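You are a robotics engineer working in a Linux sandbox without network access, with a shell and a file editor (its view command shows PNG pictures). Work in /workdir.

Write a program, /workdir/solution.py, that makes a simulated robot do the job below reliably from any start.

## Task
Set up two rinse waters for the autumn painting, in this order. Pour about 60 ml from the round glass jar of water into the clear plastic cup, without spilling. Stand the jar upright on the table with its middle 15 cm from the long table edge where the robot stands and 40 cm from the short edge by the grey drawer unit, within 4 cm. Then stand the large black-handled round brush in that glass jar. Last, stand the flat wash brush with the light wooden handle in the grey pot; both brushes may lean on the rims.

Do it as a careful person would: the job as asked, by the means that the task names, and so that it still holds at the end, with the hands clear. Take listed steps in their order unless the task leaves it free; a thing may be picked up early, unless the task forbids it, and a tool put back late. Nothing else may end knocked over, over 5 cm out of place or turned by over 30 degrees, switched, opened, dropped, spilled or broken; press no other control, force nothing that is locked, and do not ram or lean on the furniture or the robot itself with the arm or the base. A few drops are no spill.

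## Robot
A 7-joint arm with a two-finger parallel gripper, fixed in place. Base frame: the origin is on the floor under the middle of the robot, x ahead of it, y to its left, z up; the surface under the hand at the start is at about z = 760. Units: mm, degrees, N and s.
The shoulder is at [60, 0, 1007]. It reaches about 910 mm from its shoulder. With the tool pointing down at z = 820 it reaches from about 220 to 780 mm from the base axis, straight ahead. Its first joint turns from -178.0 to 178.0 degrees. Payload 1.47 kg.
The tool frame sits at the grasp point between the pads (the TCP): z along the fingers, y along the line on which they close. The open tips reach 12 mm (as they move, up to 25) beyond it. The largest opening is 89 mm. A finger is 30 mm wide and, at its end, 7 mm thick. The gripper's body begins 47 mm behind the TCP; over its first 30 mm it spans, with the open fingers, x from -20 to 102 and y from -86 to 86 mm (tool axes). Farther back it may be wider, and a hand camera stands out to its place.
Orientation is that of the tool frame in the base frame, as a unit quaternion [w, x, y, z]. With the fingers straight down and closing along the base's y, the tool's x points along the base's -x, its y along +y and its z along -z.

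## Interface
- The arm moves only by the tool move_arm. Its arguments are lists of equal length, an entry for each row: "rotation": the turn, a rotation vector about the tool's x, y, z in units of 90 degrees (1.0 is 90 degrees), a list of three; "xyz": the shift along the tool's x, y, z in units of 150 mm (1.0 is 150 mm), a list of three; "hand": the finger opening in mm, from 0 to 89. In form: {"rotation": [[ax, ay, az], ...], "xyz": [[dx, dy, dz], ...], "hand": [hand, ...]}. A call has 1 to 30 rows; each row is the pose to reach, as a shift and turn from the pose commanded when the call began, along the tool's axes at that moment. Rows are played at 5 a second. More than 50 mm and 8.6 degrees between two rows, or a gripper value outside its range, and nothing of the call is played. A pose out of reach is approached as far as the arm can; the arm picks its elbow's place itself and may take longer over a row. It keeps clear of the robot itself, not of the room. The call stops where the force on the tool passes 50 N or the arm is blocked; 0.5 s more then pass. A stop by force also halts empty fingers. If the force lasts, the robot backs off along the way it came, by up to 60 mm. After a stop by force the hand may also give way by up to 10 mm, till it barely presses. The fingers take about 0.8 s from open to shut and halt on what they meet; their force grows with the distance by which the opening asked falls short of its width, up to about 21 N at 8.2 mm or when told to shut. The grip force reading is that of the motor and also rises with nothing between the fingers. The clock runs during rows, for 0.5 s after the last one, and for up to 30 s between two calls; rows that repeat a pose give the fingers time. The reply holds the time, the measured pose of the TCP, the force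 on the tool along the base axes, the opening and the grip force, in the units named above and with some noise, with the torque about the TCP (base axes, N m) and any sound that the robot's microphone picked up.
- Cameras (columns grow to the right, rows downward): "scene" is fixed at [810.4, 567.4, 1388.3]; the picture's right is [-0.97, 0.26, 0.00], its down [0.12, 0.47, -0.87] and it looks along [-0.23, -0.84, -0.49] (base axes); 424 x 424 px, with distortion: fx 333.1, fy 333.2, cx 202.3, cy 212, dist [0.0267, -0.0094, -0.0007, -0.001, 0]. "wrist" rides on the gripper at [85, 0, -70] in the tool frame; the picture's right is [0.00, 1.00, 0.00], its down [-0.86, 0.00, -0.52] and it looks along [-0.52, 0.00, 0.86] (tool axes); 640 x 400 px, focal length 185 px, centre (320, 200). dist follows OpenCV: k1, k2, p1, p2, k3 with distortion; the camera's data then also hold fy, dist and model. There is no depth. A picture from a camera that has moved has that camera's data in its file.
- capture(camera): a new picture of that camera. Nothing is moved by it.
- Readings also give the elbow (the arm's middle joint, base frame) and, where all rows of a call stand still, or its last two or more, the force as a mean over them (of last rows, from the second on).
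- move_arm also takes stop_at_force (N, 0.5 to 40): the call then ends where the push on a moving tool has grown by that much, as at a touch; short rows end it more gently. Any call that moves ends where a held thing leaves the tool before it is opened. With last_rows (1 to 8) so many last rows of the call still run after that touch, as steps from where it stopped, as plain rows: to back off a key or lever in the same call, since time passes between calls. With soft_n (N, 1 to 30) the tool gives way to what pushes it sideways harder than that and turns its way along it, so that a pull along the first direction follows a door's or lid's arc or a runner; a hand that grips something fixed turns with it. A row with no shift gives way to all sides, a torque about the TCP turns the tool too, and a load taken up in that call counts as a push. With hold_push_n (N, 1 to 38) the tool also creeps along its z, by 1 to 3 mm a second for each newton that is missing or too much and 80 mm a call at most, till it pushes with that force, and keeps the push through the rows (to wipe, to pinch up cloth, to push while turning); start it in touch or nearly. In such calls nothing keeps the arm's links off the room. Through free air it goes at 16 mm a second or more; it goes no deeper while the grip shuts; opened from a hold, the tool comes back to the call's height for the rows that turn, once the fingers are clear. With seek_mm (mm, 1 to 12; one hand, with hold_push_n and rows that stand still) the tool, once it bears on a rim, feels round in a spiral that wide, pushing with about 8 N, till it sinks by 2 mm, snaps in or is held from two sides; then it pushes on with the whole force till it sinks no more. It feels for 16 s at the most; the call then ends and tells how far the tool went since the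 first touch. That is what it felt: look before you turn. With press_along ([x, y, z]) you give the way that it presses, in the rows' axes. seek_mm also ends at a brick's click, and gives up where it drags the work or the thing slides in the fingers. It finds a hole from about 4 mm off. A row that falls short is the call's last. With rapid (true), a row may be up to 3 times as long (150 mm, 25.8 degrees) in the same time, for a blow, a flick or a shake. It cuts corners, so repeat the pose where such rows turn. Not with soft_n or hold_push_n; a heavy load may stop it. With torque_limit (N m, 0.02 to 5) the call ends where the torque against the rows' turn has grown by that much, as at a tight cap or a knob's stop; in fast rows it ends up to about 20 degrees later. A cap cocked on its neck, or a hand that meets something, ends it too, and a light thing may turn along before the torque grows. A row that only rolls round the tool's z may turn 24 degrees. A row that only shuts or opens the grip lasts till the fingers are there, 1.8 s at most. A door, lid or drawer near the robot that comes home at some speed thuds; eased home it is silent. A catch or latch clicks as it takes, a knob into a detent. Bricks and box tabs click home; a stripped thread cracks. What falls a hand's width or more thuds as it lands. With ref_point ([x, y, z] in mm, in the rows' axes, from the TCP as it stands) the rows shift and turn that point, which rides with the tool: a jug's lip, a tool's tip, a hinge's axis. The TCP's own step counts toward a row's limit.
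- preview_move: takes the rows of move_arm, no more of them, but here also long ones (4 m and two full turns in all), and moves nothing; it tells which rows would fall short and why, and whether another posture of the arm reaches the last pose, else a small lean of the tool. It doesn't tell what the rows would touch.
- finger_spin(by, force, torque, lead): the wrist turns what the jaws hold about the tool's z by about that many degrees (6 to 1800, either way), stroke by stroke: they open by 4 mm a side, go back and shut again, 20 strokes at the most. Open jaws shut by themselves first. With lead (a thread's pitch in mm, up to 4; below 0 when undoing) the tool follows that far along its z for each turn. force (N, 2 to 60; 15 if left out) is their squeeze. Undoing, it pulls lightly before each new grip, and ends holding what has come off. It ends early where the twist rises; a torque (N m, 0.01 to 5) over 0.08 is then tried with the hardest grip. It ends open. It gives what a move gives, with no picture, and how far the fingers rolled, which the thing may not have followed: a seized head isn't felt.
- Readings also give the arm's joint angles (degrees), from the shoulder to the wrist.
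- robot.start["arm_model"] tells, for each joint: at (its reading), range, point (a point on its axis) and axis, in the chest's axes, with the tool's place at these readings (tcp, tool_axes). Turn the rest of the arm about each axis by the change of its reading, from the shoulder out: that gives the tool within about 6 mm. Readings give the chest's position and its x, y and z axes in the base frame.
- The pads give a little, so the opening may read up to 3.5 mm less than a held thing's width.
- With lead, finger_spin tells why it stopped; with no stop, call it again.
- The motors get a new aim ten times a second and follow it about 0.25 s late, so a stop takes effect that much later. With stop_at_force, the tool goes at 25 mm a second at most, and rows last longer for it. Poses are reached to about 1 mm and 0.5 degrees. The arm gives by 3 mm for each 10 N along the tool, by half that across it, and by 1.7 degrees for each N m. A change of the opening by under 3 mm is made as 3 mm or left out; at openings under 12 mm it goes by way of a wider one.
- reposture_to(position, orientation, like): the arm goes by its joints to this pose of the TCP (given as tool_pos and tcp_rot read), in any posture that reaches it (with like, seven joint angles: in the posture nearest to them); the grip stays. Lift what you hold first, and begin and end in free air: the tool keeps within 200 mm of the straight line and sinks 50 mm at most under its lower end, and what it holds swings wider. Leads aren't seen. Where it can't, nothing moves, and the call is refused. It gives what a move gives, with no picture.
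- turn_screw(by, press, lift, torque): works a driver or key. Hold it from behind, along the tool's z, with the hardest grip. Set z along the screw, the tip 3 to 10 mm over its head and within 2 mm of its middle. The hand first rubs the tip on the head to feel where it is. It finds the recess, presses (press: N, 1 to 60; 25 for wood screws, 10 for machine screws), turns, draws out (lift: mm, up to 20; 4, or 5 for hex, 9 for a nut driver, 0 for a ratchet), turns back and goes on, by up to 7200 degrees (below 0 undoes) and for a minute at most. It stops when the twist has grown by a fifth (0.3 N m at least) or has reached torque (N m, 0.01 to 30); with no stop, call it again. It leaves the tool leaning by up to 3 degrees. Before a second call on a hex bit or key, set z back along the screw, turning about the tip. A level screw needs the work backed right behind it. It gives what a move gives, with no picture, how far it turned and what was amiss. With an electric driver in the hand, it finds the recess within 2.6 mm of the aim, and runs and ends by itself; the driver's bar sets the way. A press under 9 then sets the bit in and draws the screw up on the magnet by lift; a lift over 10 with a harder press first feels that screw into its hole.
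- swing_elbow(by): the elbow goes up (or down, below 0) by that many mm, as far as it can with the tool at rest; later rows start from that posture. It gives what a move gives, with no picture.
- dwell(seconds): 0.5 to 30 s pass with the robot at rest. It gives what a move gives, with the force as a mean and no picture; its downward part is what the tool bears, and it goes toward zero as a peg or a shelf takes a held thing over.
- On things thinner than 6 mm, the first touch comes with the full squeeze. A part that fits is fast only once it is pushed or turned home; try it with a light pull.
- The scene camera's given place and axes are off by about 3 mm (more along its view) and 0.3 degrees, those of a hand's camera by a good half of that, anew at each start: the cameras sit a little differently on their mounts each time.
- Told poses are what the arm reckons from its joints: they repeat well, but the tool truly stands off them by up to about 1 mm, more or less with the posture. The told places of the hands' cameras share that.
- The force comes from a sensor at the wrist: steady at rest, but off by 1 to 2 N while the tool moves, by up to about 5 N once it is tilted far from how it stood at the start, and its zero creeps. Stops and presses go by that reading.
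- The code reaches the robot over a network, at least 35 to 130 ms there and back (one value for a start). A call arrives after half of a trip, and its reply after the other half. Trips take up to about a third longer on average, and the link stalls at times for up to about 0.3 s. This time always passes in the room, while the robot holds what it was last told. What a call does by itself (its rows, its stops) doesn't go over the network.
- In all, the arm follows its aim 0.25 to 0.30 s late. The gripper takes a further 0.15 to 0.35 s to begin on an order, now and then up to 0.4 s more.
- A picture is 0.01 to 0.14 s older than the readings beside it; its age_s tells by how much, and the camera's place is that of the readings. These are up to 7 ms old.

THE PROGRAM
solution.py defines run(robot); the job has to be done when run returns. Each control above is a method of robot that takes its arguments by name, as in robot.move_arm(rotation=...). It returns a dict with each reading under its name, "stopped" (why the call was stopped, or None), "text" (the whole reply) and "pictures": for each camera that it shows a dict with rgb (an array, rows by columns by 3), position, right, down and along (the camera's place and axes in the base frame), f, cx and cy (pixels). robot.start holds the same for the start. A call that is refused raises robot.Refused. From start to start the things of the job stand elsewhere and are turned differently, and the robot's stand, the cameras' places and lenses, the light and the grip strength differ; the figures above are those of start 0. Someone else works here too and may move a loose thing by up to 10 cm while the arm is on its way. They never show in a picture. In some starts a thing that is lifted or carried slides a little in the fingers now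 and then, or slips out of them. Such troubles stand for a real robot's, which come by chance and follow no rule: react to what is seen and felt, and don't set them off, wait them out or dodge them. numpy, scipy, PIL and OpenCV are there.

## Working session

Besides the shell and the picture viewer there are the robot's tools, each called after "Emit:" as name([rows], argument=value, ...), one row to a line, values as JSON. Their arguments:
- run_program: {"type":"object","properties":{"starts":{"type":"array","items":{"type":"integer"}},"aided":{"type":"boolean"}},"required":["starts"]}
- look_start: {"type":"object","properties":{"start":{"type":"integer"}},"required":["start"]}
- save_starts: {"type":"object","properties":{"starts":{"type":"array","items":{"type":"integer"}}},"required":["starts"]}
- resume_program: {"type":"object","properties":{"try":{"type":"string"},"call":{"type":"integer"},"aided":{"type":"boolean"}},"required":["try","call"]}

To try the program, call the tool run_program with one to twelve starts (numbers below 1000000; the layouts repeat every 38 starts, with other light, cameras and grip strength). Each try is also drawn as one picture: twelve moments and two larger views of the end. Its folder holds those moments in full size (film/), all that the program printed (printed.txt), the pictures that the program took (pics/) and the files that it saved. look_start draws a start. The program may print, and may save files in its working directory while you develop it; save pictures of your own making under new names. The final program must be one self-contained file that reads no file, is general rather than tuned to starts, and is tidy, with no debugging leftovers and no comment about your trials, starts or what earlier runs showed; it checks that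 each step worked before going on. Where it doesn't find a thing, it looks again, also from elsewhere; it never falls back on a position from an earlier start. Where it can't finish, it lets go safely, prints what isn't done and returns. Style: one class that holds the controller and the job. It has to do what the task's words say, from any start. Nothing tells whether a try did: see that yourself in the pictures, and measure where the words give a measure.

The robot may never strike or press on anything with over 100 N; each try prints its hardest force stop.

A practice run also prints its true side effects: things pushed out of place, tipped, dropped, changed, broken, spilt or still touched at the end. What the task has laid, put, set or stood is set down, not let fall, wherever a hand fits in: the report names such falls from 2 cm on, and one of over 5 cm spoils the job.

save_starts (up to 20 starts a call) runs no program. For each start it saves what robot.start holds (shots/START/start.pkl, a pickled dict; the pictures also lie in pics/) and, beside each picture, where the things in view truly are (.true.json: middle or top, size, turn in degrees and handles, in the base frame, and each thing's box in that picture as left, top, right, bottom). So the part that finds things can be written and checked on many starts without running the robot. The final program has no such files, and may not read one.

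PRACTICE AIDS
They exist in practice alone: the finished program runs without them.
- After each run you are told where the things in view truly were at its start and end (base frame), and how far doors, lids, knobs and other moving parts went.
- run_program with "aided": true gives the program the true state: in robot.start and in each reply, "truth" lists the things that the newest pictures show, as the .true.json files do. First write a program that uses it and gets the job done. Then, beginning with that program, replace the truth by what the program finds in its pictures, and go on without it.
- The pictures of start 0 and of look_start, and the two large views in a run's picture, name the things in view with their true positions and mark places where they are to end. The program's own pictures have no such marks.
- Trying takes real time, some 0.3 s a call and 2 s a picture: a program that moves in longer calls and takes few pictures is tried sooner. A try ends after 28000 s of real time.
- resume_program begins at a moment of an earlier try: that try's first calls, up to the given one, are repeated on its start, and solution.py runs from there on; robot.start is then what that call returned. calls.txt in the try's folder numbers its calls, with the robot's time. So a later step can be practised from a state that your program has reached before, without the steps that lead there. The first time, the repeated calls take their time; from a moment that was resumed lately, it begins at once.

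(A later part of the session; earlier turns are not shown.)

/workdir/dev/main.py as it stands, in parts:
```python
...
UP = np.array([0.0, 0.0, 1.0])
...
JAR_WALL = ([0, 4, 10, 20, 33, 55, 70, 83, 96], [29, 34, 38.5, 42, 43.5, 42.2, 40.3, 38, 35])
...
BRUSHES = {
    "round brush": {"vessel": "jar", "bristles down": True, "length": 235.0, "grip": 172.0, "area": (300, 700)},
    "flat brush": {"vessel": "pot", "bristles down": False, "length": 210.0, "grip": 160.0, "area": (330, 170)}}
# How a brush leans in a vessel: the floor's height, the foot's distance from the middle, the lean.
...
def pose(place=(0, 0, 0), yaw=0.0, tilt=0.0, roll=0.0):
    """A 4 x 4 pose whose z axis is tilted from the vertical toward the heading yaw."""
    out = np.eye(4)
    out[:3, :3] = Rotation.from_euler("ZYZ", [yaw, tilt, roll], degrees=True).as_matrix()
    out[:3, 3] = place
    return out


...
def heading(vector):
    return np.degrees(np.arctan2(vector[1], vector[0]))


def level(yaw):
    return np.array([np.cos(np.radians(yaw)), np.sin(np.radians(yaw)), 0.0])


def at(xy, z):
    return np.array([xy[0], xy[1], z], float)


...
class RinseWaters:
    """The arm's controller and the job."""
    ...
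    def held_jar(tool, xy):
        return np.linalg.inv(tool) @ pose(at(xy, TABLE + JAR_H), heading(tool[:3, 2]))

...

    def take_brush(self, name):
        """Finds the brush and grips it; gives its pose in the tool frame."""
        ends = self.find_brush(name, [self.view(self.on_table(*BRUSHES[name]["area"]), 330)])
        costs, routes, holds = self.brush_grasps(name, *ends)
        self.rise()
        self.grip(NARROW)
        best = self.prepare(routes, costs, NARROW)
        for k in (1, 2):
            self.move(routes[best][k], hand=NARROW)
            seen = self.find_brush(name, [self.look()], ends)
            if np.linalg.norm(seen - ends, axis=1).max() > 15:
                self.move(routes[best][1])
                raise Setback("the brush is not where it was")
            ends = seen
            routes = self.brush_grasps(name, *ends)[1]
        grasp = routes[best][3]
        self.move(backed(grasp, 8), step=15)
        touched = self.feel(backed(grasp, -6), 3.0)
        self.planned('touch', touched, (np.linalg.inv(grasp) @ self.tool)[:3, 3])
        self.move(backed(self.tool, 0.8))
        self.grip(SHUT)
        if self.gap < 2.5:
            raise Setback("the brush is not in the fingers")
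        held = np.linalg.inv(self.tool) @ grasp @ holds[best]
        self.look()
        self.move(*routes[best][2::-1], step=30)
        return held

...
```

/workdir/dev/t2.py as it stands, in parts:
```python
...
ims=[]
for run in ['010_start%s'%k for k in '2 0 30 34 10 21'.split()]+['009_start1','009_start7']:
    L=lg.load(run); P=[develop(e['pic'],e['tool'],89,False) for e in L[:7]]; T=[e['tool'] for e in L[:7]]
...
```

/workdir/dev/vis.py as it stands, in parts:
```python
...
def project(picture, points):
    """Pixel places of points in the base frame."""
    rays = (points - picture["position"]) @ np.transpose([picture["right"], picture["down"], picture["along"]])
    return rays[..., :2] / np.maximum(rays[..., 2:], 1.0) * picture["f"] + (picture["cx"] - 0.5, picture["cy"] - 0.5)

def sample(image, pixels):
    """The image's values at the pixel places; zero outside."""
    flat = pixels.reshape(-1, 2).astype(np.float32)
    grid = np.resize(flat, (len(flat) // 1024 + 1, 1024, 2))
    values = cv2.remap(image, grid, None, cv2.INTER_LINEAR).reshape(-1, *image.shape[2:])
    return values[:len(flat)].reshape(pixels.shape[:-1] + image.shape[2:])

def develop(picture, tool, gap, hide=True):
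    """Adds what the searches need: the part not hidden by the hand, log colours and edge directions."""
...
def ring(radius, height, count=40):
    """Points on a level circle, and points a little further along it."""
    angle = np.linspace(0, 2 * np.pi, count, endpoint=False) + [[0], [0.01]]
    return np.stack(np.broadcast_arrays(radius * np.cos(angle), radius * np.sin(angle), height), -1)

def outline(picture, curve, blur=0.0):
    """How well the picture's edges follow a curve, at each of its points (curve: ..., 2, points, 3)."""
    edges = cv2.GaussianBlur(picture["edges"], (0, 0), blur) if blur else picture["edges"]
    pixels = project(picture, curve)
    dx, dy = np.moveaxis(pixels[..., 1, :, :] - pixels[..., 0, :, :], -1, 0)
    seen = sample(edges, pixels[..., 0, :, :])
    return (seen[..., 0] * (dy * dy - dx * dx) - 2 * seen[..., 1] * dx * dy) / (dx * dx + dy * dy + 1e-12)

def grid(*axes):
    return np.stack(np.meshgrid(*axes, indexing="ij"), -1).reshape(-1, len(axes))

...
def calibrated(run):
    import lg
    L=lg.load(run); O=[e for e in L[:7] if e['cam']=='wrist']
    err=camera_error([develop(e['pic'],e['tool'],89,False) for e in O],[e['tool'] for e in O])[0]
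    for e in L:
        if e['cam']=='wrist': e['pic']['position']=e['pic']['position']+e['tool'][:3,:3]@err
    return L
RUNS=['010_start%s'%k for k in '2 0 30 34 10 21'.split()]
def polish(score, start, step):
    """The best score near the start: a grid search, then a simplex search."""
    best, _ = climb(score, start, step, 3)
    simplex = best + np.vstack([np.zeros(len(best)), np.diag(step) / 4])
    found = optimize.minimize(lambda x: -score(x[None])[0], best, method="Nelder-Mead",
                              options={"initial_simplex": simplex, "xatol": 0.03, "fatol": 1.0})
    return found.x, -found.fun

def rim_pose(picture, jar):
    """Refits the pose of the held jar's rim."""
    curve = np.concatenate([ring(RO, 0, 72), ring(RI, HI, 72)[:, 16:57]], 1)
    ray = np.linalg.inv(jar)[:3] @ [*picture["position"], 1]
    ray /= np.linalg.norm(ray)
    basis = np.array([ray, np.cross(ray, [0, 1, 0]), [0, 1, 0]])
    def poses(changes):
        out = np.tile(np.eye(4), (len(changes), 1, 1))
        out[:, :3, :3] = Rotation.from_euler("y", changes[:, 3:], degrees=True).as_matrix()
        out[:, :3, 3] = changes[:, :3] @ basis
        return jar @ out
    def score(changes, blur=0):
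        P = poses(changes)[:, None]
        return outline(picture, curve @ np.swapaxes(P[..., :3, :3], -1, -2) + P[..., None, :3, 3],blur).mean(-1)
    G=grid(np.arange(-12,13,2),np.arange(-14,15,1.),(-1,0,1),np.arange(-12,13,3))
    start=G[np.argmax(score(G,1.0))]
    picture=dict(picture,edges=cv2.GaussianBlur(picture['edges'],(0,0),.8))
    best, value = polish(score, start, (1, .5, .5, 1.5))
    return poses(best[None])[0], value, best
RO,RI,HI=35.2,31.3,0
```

```bash
cd /workdir/dev; python3 - <<'E'
s=open('vis.py').read()
a=s.index('def outline'); b=s.index('def grid')
s=s[:a]+'''def outline(picture, curve, blur=0.0, aside=0.0):
    """How well the picture's edges follow a curve (..., 2, points, 3), or a line aside (mm) of it."""
    edges = cv2.GaussianBlur(picture["edges"], (0, 0), blur) if blur else picture["edges"]
    pixels = project(picture, curve)
    normal = (pixels[..., 1, :, ::-1] - pixels[..., 0, :, ::-1]) * (-1, 1)
    normal /= np.linalg.norm(normal, axis=-1, keepdims=True) + 1e-9
    depth = np.maximum((curve[..., 0, :, :] - picture["position"]) @ picture["along"], 1.0)
    seen = sample(edges, pixels[..., 0, :, :] + normal * (aside * picture["f"] / depth)[..., None])
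    x, y = np.moveaxis(normal, -1, 0)
    return seen[..., 0] * (x * x - y * y) + 2 * seen[..., 1] * x * y

'''+s[b:]
open('vis.py','w').write(s)
E
cat > t.py <<'E'
from vis import *
import lg,vis,time
np.set_printoptions(precision=2,suppress=True,linewidth=150)
D=[]
for run in RUNS:
    L=calibrated(run)
    for i in (5,6,7,8):
        e=L[i]; c=np.array(e['truth']['jar']['centre']); c[2]=760; p=develop(e['pic'],e['tool'],89,False); D.append((p,c,heading(e['tool'][:3,2]),i))
def curve(R,h,c,yaw): return ring(R,h,72)@pose(yaw=yaw)[:3,:3].T+c
cs=[d[1].copy() for d in D]
X=np.array([33,94,2.,2.])
def one(p,c,yaw,X,blur=.6):
    C=curve(X[0],X[1],c,yaw); return .6*outline(p,C,blur,X[2]).mean()+.4*outline(p,C[:,16:57],blur,-X[2]).mean()
for it in range(4):
    X3,v=polish(lambda Q:np.array([np.mean([one(d[0],c,d[2],q,0) for d,c in zip(D,cs)]) for q in Q]),X[:3],(.5,.7,.4)); X[:3]=X3
    cs=[at(polish(lambda Q:np.array([one(d[0],at(q,760),d[2],X,0) for q in Q]),c[:2],(.6,.6))[0],760) for d,c in zip(D,cs)]
    print(X,v)
print(np.array([(c-d[1])@pose(yaw=d[2])[:3,:2] for c,d in zip(cs,D)]).reshape(6,-1))
# profile across the band per sector
for k in (2,3):
  A=np.arange(-4,4.1,.5); print(A)
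  M=np.mean([[outline(d[0],curve(X[0],X[1],c,d[2]),0,a).reshape(12,6).mean(1) for a in A] for d,c in list(zip(D,cs))[k::4]],0); print((M.T*100).round().astype(int))
E
python3 t.py
```

```text
[33.69 94.6   1.93  2.  ] 0.4486744347489555
[33.69 94.6   1.93  2.  ] 0.5863032630418176
[33.69 94.6   1.93  2.  ] 0.5863992282229221
[33.69 94.6   1.93  2.  ] 0.5864145669515864
[[-1.29 -0.6  -0.45 -0.66 -0.43 -0.33 -0.72 -0.47]
 [-0.85 -0.6   0.12 -0.52 -0.34 -0.33 -0.09 -0.68]
 [ 0.34 -0.5   0.6  -0.76  0.03 -0.67 -0.24 -0.47]
 [ 0.67 -0.93  0.92 -1.22  0.69 -1.32  0.59 -0.89]
 [ 0.17 -1.02 -0.32 -0.11  0.45  0.55  0.12  0.31]
 [ 1.31 -0.67  0.18 -0.85  0.89 -0.59  1.09 -0.34]]
[-4.  -3.5 -3.  -2.5 -2.  -1.5 -1.  -0.5  0.   0.5  1.   1.5  2.   2.5  3.   3.5  4. ]
[[38 32 23 22 22 18 22 22 21 26 32 41 49 50 38 25 15]
 [54 48 30 15 10  9 12 14 13 16 19 35 51 51 43 24 10]
 [59 52 39 21 13 19 25 26 22 26 34 51 63 55 31  9  2]
 [31 53 67 69 57 27 12 10  4  5 23 48 60 45 25 13 11]
 [15 13 26 65 83 47  8  2  1  1  5 46 87 58 13  3  2]
 [ 3  2 12 55 86 57  9  2  2  8  8 43 88 53  7  0  6]
 [-1  4 10 52 86 59 10  0  2 11 10 45 86 50  6  1  4]
 [17 11 20 59 80 53 14  3  6  3  7 47 90 55  8  3  5]
 [32 49 65 56 42 25 12  8  8  8 25 51 61 46 22 12 16]
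 [61 57 45 25 15 21 28 25 23 25 38 57 63 50 28 11  3]
 [44 47 41 28 15 11  9  6  9 15 16 35 55 56 38 19 12]
 [39 35 24 23 18 17 21 28 21 22 26 34 46 42 32 28 23]]
[-4.  -3.5 -3.  -2.5 -2.  -1.5 -1.  -0.5  0.   0.5  1.   1.5  2.   2.5  3.   3.5  4. ]
[[ 0  5 12 10  2  2  7 12 10 14 23 30 41 37 32 10  9]
 [17 15 11 15 10  9  4  6 12 22 26 36 50 48 45 19 10]
 [49 51 25 13  8 12 18 22 18 18 27 38 48 58 39 15  3]
 [51 51 50 43 38 24 22 14  9  5 15 44 46 39 40  9  3]
 [14 18 33 64 73 37  6  4  1  1  5 32 74 54 22 -2 -3]
 [ 6  4 17 54 79 42  4  1  0  9  5 22 87 47  4  8 15]
 [ 2  1 15 56 79 37  2  1  9 10  1 32 86 40  3  7 15]
 [16 21 39 60 66 29  6  6  4  5 11 49 75 34  8  1 -1]
 [49 57 39 38 40 18 10 16 14 15 31 38 45 51 17 10  4]
 [48 48 22 15 18 26 22 21 23 27 35 52 57 48 19  9  4]
 [31 27 15 14 11 16 14 11 13 22 25 42 54 56 32 10 13]
 [ 7  8 10 12 11  8 10 15 15 25 22 35 37 36 23  3  9]]
```

```bash
cd /workdir/dev; python3 - <<'E'
s=open('vis.py').read()
s=s.replace("curve = np.concatenate([ring(RO, 0, 72), ring(RI, HI, 72)[:, 16:57]], 1)","curve = np.concatenate([ring(33.7, -1.4, 72), ring(33.7, -1.4, 72)[:, 24:49]], 1); aside = np.r_[[1.95] * 72, [-1.95] * 25]")
s=s.replace("P[..., None, :3, 3],blur)","P[..., None, :3, 3],blur,aside)").replace("(0,0),.8))","(0,0),.6))")
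open('vis.py','w').write(s)
E
cat > t.py <<'E'
from vis import *
import lg,vis,time
np.set_printoptions(precision=1,suppress=True,linewidth=150)
for run in RUNS:
    L=calibrated(run); e=L[8]; c=np.array(e['truth']['jar']['centre'])
    held=RinseWaters.held_jar(e['tool'],c[:2]); out=[]
    for i in range(8,16):
        e=L[i]; p=develop(e['pic'],e['tool'],89,False); t=time.time()
        J0=e['tool']@held
        J,v,b=rim_pose(p,J0); tr=e['truth']['jar']
        tilt=np.degrees(np.arctan2(J[:3,2]@level(heading(np.cross(J[:3,1],UP))),J[2,2]))
        out.append('%.1f/%d(%.1f,v%.2f)'%(tilt,tr['tilt'],np.linalg.norm(J[:3,3]-48*J[:3,2]-tr['centre']),v))
    print(run[9:],*out)
E
python3 t.py
```

```text
2 -0.7/0(0.8,v0.61) -2.6/0(2.1,v0.62) -3.3/0(3.6,v0.65) 43.2/45(2.1,v0.53) 49.0/50(2.2,v0.56) 44.2/45(1.8,v0.53) 49.7/50(2.0,v0.56) -2.7/0(3.8,v0.65)
0 -2.6/0(2.2,v0.68) -3.2/0(2.5,v0.67) -2.8/0(1.9,v0.59) 42.0/45(2.9,v0.62) 51.5/50(0.6,v0.63) 38.5/40(2.1,v0.59) 42.7/45(2.5,v0.60) -8.2/5(2.4,v0.60)
30 -1.4/0(1.0,v0.63) -2.0/0(2.0,v0.64) 3.6/6(1.0,v0.54) 47.7/50(1.8,v0.53) 53.5/55(1.5,v0.50) 49.1/51(1.0,v0.55) 53.7/55(1.2,v0.57) 3.6/5(0.1,v0.57)
34 -1.2/0(1.9,v0.63) -1.9/0(2.6,v0.59) 0.2/3(2.8,v0.66) 44.8/48(2.7,v0.59) 50.9/53(2.5,v0.61) 45.6/48(2.4,v0.58) 50.6/53(2.8,v0.61) 1.2/3(1.7,v0.68)
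10 -2.0/0(1.9,v0.59) -2.0/0(1.7,v0.61) -4.2/0(4.8,v0.66) 46.5/45(3.4,v0.58) 46.2/50(5.2,v0.57) 47.7/45(3.0,v0.58) 49.0/50(3.7,v0.60) -3.8/0(4.7,v0.66)
21 -3.2/0(4.0,v0.63) -2.4/0(3.3,v0.64) -2.3/0(3.7,v0.70) 42.4/44(3.8,v0.53) 51.1/50(0.7,v0.57) 46.4/45(1.0,v0.53) 50.7/49(1.1,v0.56) -2.1/0(3.4,v0.70)
```

```bash
cd /workdir/dev; cat > t.py <<'E'
from vis import *
import lg,vis,time
np.set_printoptions(precision=1,suppress=True,linewidth=150)
ims=[]
for run in RUNS:
    L=calibrated(run); row=[]
    for i in (12,13,14,17):
        e=L[i]; p=develop(e['pic'],e['tool'],89,False); c=at(e['truth']['cup']['centre'],760)
        q=project(p,c+(0,0,50)).round().astype(int); im=cv2.getRectSubPix(p['rgb'],(120,120),tuple(map(float,q+.5)))
        im=cv2.resize(np.clip(im[...,::-1]*1.6-70,0,255).astype(np.uint8),None,fx=2.4,fy=2.4,interpolation=cv2.INTER_CUBIC); row.append(im)
    ims.append(np.vstack(row))
cv2.imwrite('../m.png',np.hstack(ims))
E
python3 t.py
```

```text
(no output)
```

View /workdir/m.png

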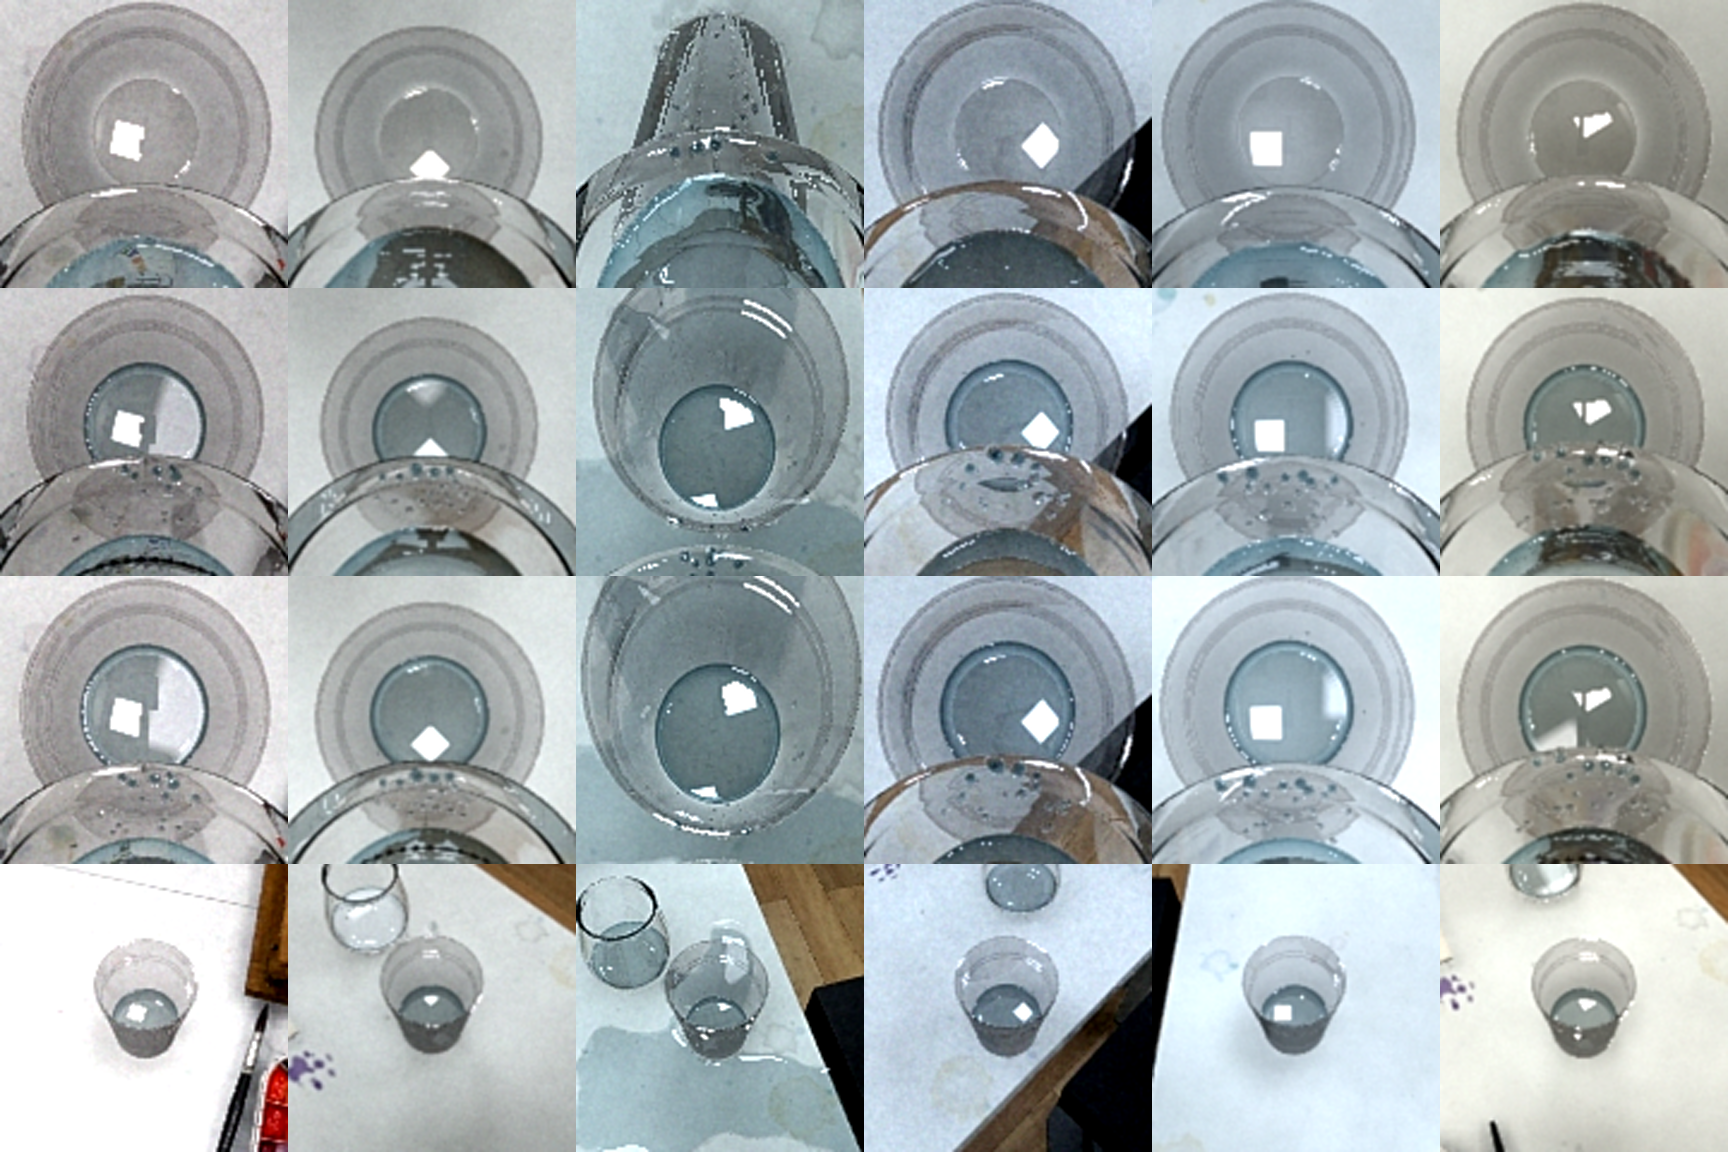

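```bash
cd /workdir/dev; python3 - <<'E'
s=open('vis.py').read()
a=s.index('def outline'); b=s.index('def grid')
s=s[:a]+'''def beside(picture, curve, aside):
    """Pixel places aside (mm, to the right) of a curve (..., 2, points, 3), and its normals there."""
    pixels = project(picture, curve)
    normal = (pixels[..., 1, :, ::-1] - pixels[..., 0, :, ::-1]) * (-1, 1)
    normal /= np.linalg.norm(normal, axis=-1, keepdims=True) + 1e-9
    depth = np.maximum((curve[..., 0, :, :] - picture["position"]) @ picture["along"], 1.0)
    return pixels[..., 0, :, :] + normal * (aside * picture["f"] / depth)[..., None], normal

def outline(picture, curve, blur=0.0, aside=0.0):
    """How well the picture's edges follow a curve, at each of its points."""
    pixels, normal = beside(picture, curve, aside)
    seen = sample(cv2.GaussianBlur(picture["edges"], (0, 0), blur) if blur else picture["edges"], pixels)
    x, y = np.moveaxis(normal, -1, 0)
    return seen[..., 0] * (x * x - y * y) + 2 * seen[..., 1] * x * y

def contrast(picture, curve, reach, aside=0.0):
    """Log colour right of a curve less that left of it, reach pixels away; zero where it is hidden."""
    pixels, normal = beside(picture, curve, aside)
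    sides = np.array([pixels + reach * normal, pixels - reach * normal])
    right, left = sample(picture["colour"], sides)
    return (right - left) * (sample(picture["clear"], sides).min(0) > 0.99)[..., None]

'''+s[b:]
s+='''
def cup_ring(h): return 26.0+0.11*h
def cup_volume(h,h0=2.): 
    a,b=cup_ring(h0),cup_ring(h); return np.pi*(h-h0)*(a*a+a*b+b*b)/3000
'''
open('vis.py','w').write(s)
E
cat > t.py <<'E'
from vis import *
import lg,vis,time
np.set_printoptions(precision=1,suppress=True,linewidth=150)
for run,ml in zip(RUNS,(66,65,0,78,66,64)):
    if not ml: continue
    L=calibrated(run); print(run,ml)
    for i in (11,12,13,14,17,18,19):
        e=L[i]; p=develop(e['pic'],e['tool'],e['gap']); c=at(e['truth']['cup']['centre'],760)
        if i<15:
            J=e['tool']@RinseWaters.held_jar(L[8]['tool'],L[8]['truth']['jar']['centre'][:2]); J=rim_pose(develop(e['pic'],e['tool'],89,False),J)[0]
            cv2.fillConvexPoly(p['clear'],project(p,ring(37,0)[0]@J[:3,:3].T+J[:3,3]).round().astype(np.int32),0)
        rim=ring(40,95,72)
        d,v=polish(lambda Q:np.tanh(contrast(p,rim+c+Q[:,None,None],1.0)[...,1]/.15).mean(-1),(0,0,0),(1.5,1.5,2))
        def water(Q):
            C=np.array([ring(cup_ring(q[0]),q[0],72)+c+d+(q[1],q[2],0) for q in Q])
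            return np.tanh(contrast(p,C,.8)[...,0]/.4).mean(-1)
        H=np.c_[np.arange(0,60,1.),np.zeros((60,2))]; w=water(H)
        b,wv=polish(water,H[np.argmax(w)],(1.5,.5,.5)); b1,_=polish(lambda Q:water(np.c_[Q,np.zeros((len(Q),2))]),b[:1],(1,))
        print('  ',i,'rim',d,'%.2f'%v,'water',b,'%.2f'%wv,'ml %.1f fixed %.1f'%(cup_volume(b[0]),cup_volume(b1[0])))
E
python3 t.py
```

```text
010_start2 66
   11 rim [0.7 1.2 2.7] 0.48 water [ 7.8 -0.  -0.2] 0.05 ml 12.8 fixed 11.7
   12 rim [0.6 1.  3. ] 0.51 water [ 3.2 -1.1  0.5] 0.09 ml 2.6 fixed 9.3
   13 rim [0.5 1.3 3. ] 0.48 water [32.4  0.2 -0.2] 0.33 ml 74.5 fixed 72.4
   14 rim [0.4 1.4 2.6] 0.51 water [32.7 -0.1 -0.1] 0.36 ml 75.3 fixed 74.6
   17 rim [ 4.  -8.6 12.7] 0.54 water [38.2  1.6 -4. ] 0.50 ml 90.7 fixed 73.9
   18 rim [ 2.9 -4.7  4.9] 0.58 water [32.9  0.6 -1.7] 0.36 ml 75.7 fixed 70.0
   19 rim [ 1.6 -1.2  1.8] 0.66 water [34.1  1.1 -4.2] 0.37 ml 79.2 fixed 67.2
010_start0 65
   11 rim [-0.6  0.   2.3] 0.45 water [ 1.9 -1.  -0.1] 0.08 ml -0.3 fixed -5.8
   12 rim [-0.6  0.1  2.8] 0.51 water [ 4.  -1.  -0.5] 0.09 ml 4.3 fixed -2.7
   13 rim [-0.5  0.   2.4] 0.48 water [30.3  0.2  0.3] 0.31 ml 68.7 fixed 70.7
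   14 rim [-0.5  0.5  2.4] 0.51 water [30.9  0.1  0.3] 0.36 ml 70.4 fixed 70.8
   17 rim [ 3.7  5.5 13.8] 0.46 water [38.4  3.2  3.7] 0.49 ml 91.2 fixed 71.0
   18 rim [0.8 2.3 5.8] 0.49 water [32.4  1.7  1.9] 0.38 ml 74.4 fixed 66.8
   19 rim [-1.   0.1  2.7] 0.68 water [31.4  1.6  1.9] 0.37 ml 71.6 fixed 64.2
010_start34 78
   11 rim [ 0.5 -0.3  3.1] 0.38 water [ 4.1 -2.  -0.7] 0.05 ml 4.7 fixed -6.0
   12 rim [ 1.4 -1.  -0.1] 0.43 water [61.2  0.7 -0.7] 0.02 ml 162.3 fixed 162.5
   13 rim [ 0.2 -0.6  3.3] 0.39 water [34.3  0.3 -0.3] 0.34 ml 79.6 fixed 82.5
   14 rim [ 1.4 -0.9  0. ] 0.44 water [36.8 -1.1  0.2] 0.38 ml 86.8 fixed 80.2
   17 rim [-4.5  4.2  9.6] 0.52 water [39.4 -1.5  1.8] 0.43 ml 94.0 fixed 84.8
   18 rim [-2.4  2.7  4.6] 0.52 water [37.3 -1.8  1.6] 0.40 ml 88.1 fixed 80.5
   19 rim [-0.9  0.8  3.4] 0.68 water [35.3 -1.4  1.5] 0.38 ml 82.3 fixed 76.1
010_start10 66
   11 rim [-1.9  1.9  2.5] 0.48 water [ 1.  -0.2  1.5] 0.04 ml -2.1 fixed -2.6
   12 rim [-2.   1.9  1.8] 0.51 water [ 4.1 -1.5 -0.1] 0.05 ml 4.5 fixed 1.3
   13 rim [-2.   1.7  2.5] 0.48 water [31.4 -0.1  0. ] 0.32 ml 71.7 fixed 72.1
   14 rim [-1.9  2.1  2. ] 0.52 water [31.4 -0.2  0.1] 0.38 ml 71.7 fixed 72.2
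   17 rim [-1.6 -7.1 13.9] 0.55 water [37.9  1.1 -4.6] 0.49 ml 89.8 fixed 73.2
   18 rim [-1.1 -3.5  5.8] 0.53 water [33.6  0.2 -2.5] 0.38 ml 77.8 fixed 70.7
   19 rim [-1.8 -0.3  3.1] 0.62 water [32.5  0.2 -2.6] 0.38 ml 74.6 fixed 67.3
010_start21 64
   11 rim [-0.8 -0.6  2.2] 0.45 water [ 1.8 -1.3 -0.5] 0.05 ml -0.3 fixed 1.7
   12 rim [-0.4 -0.3  1.7] 0.45 water [ 3.6 -0.9  0. ] 0.11 ml 3.5 fixed 6.3
   13 rim [-1.1 -0.7  1.7] 0.45 water [30.5  0.   0.3] 0.24 ml 69.1 fixed 68.0
   14 rim [-0.8 -0.7  1.2] 0.46 water [30.6  0.1  0.3] 0.31 ml 69.6 fixed 68.3
   17 rim [ 3.3  6.6 11.5] 0.57 water [37.7  2.7  4.8] 0.48 ml 89.3 fixed 69.2
   18 rim [1.9 3.9 6.5] 0.53 water [33.5  1.7  3. ] 0.38 ml 77.6 fixed 65.8
   19 rim [-0.1  0.1  2.6] 0.64 water [31.7  1.8  3.2] 0.39 ml 72.6 fixed 61.6
```

```bash
cd /workdir/dev; cat > t.py <<'E'
from vis import *
import lg,vis,time
np.set_printoptions(precision=1,suppress=True,linewidth=190)
rows=[]
for run in ('009_start0','009_start1','009_start2','009_start7'):
    L=calibrated(run)
    for name in ('round brush','flat brush'):
        k=0
        for i,e in enumerate(L):
            if e['cam']!='wrist' or 'take_brush' not in e['tag']: continue
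            t=e['truth'][name]; c=np.array(t['centre'])
            if np.linalg.norm(c[:2]-e['tool'][:2,3])>260 or c[2]>770: continue
            k+=1
            if k>3: break
            p=develop(e['pic'],e['tool'],e['gap']); G=grid(np.arange(-30,30,.5),np.arange(-140,140,.5))
            P=c+G[:,1:]*level(t['yaw'])+G[:,:1]*level(t['yaw']+90)
            im=sample(p['rgb'],project(p,P)).reshape(120,560,3)[...,::-1].copy(); cv2.putText(im,f'{run[9:]} {i} gap{e["gap"]}',(2,12),0,.4,(0,0,255)); rows.append((name,im))
            for s in (-t['size'][0]/2,t['size'][0]/2): cv2.circle(im,(int(280+2*s),60),1,(0,255,0),-1)
A=[im for n,im in rows if n[0]=='r']; B=[im for n,im in rows if n[0]=='f']
while len(A)<len(B): A.append(A[0]*0)
while len(B)<len(A): B.append(A[0]*0)
cv2.imwrite('../m.png',np.hstack([np.vstack(A),np.vstack(B)]))
E
python3 t.py
```

```text
(no output)
```

View /workdir/m.png

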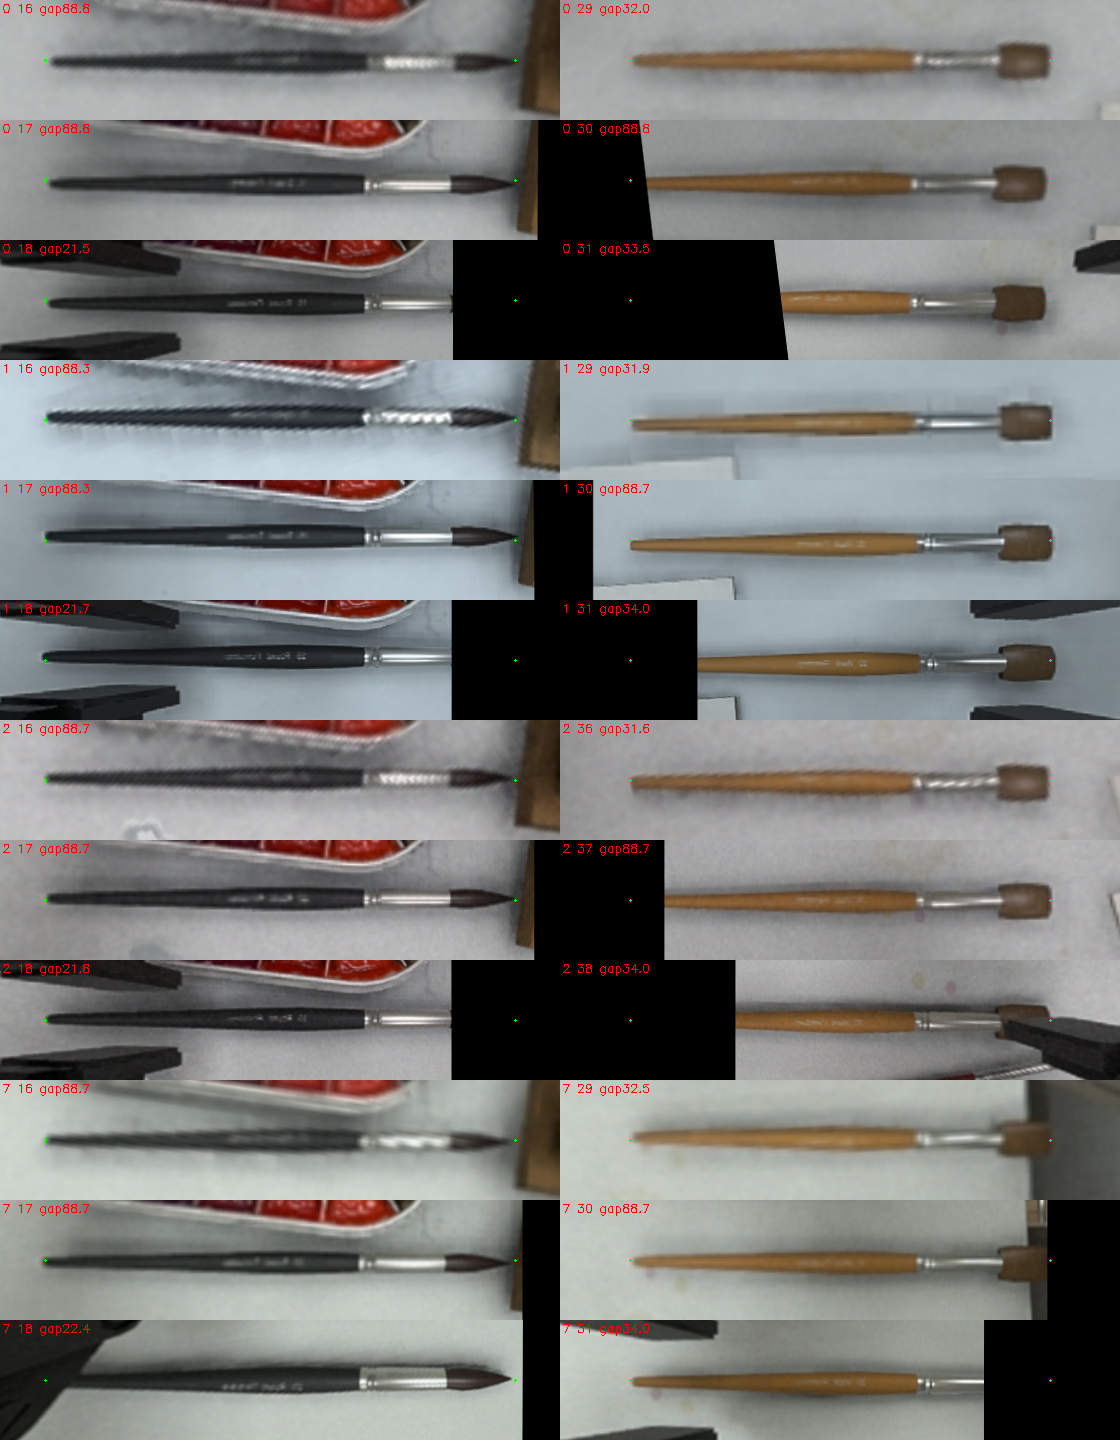

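```bash
cd /workdir/dev; cat > t.py <<'E'
from vis import *
import lg,vis,time
np.set_printoptions(precision=1,suppress=True,linewidth=190)
def inner(h): return np.interp(h,*JAR_WALL)-np.interp(h,(30,96),(2.2,3.3))
for fl in (4,8):
    h=np.arange(fl+.25,96,.5); r=inner(h)
    def keep(t):
        x=np.clip((inner(96)-(96-h)/np.tan(np.radians(t)))/r,-1,1); return (r*r*(np.arccos(x)-x*np.sqrt(1-x*x))).sum()/2000
    print(fl,[(l,round((np.pi*r*r)[h<l].sum()/2000)) for l in (24,30,36,42,50)],[(t,round(keep(t))) for t in (40,45,50,55,60,64,68,72,77,82,87)])
for run in RUNS+['009_start1','009_start7']:
    L=calibrated(run); out=[]
    for i in (5,6,7,8,15,16):
        e=L[i]
        if run[:3]=='009' and i>7: continue
        p=develop(e['pic'],e['tool'],e['gap'],i<7 or i==16); c=at(e['truth']['jar']['centre'],e['truth']['jar']['centre'][2]-48); R=pose(yaw=heading(e['tool'][:3,2]))[:3,:3]
        C=ring(33.7,94.6,72)@R.T
        d=polish(lambda Q:outline(p,C+c+np.c_[Q,0*Q[:,0]][:,None,None],.6,1.95).mean(-1)+.5*outline(p,(C+c+np.c_[Q,0*Q[:,0]][:,None,None])[:,:,24:49],.6,-1.95).mean(-1),(0,0),(1,1))[0]
        def water(Q):
            W=np.array([ring(inner(q[0]),q[0],72)@R.T+c+(*d,0) for q in Q])[:,:,np.r_[0:20,53:72]]
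            return np.tanh(contrast(p,W,.8)[...,0]/.3).mean(-1)
        H=np.arange(10,70,.5)[:,None]; w=water(H); b,v=polish(water,H[np.argmax(w)],(.5,)); out.append('%.1f(%.2f)'%(b[0],v))
    print(run,*out)
E
python3 t.py
```

```text
4 [(24, 88), (30, 119), (36, 150), (42, 182), (50, 223)] [(40, 306), (45, 280), (50, 250), (55, 216), (60, 180), (64, 152), (68, 126), (72, 102), (77, 74), (82, 49), (87, 28)]
8 [(24, 74), (30, 105), (36, 137), (42, 168), (50, 209)] [(40, 292), (45, 266), (50, 236), (55, 202), (60, 168), (64, 142), (68, 118), (72, 95), (77, 70), (82, 47), (87, 27)]
010_start2 38.2(0.53) 37.0(0.54) 35.5(0.66) 36.6(0.68) 26.1(0.62) 26.1(0.50)
010_start0 37.8(0.42) 37.8(0.51) 36.8(0.59) 37.2(0.61) 36.8(0.26) 27.4(0.45)
010_start30 38.2(0.38) 38.9(0.48) 38.9(0.70) 38.6(0.66) 18.8(0.41) 24.1(0.33)
010_start34 38.4(0.59) 38.2(0.55) 37.6(0.75) 37.4(0.70) 19.9(0.72) 23.5(0.52)
010_start10 38.0(0.54) 37.9(0.54) 37.1(0.65) 38.0(0.64) 27.0(0.67) 27.8(0.36)
010_start21 38.9(0.55) 39.7(0.55) 40.0(0.67) 39.7(0.67) 26.2(0.71) 26.4(0.49)
009_start1 39.1(0.57) 39.1(0.58) 37.4(0.64)
009_start7 37.4(0.47) 37.3(0.50) 35.3(0.51)
```

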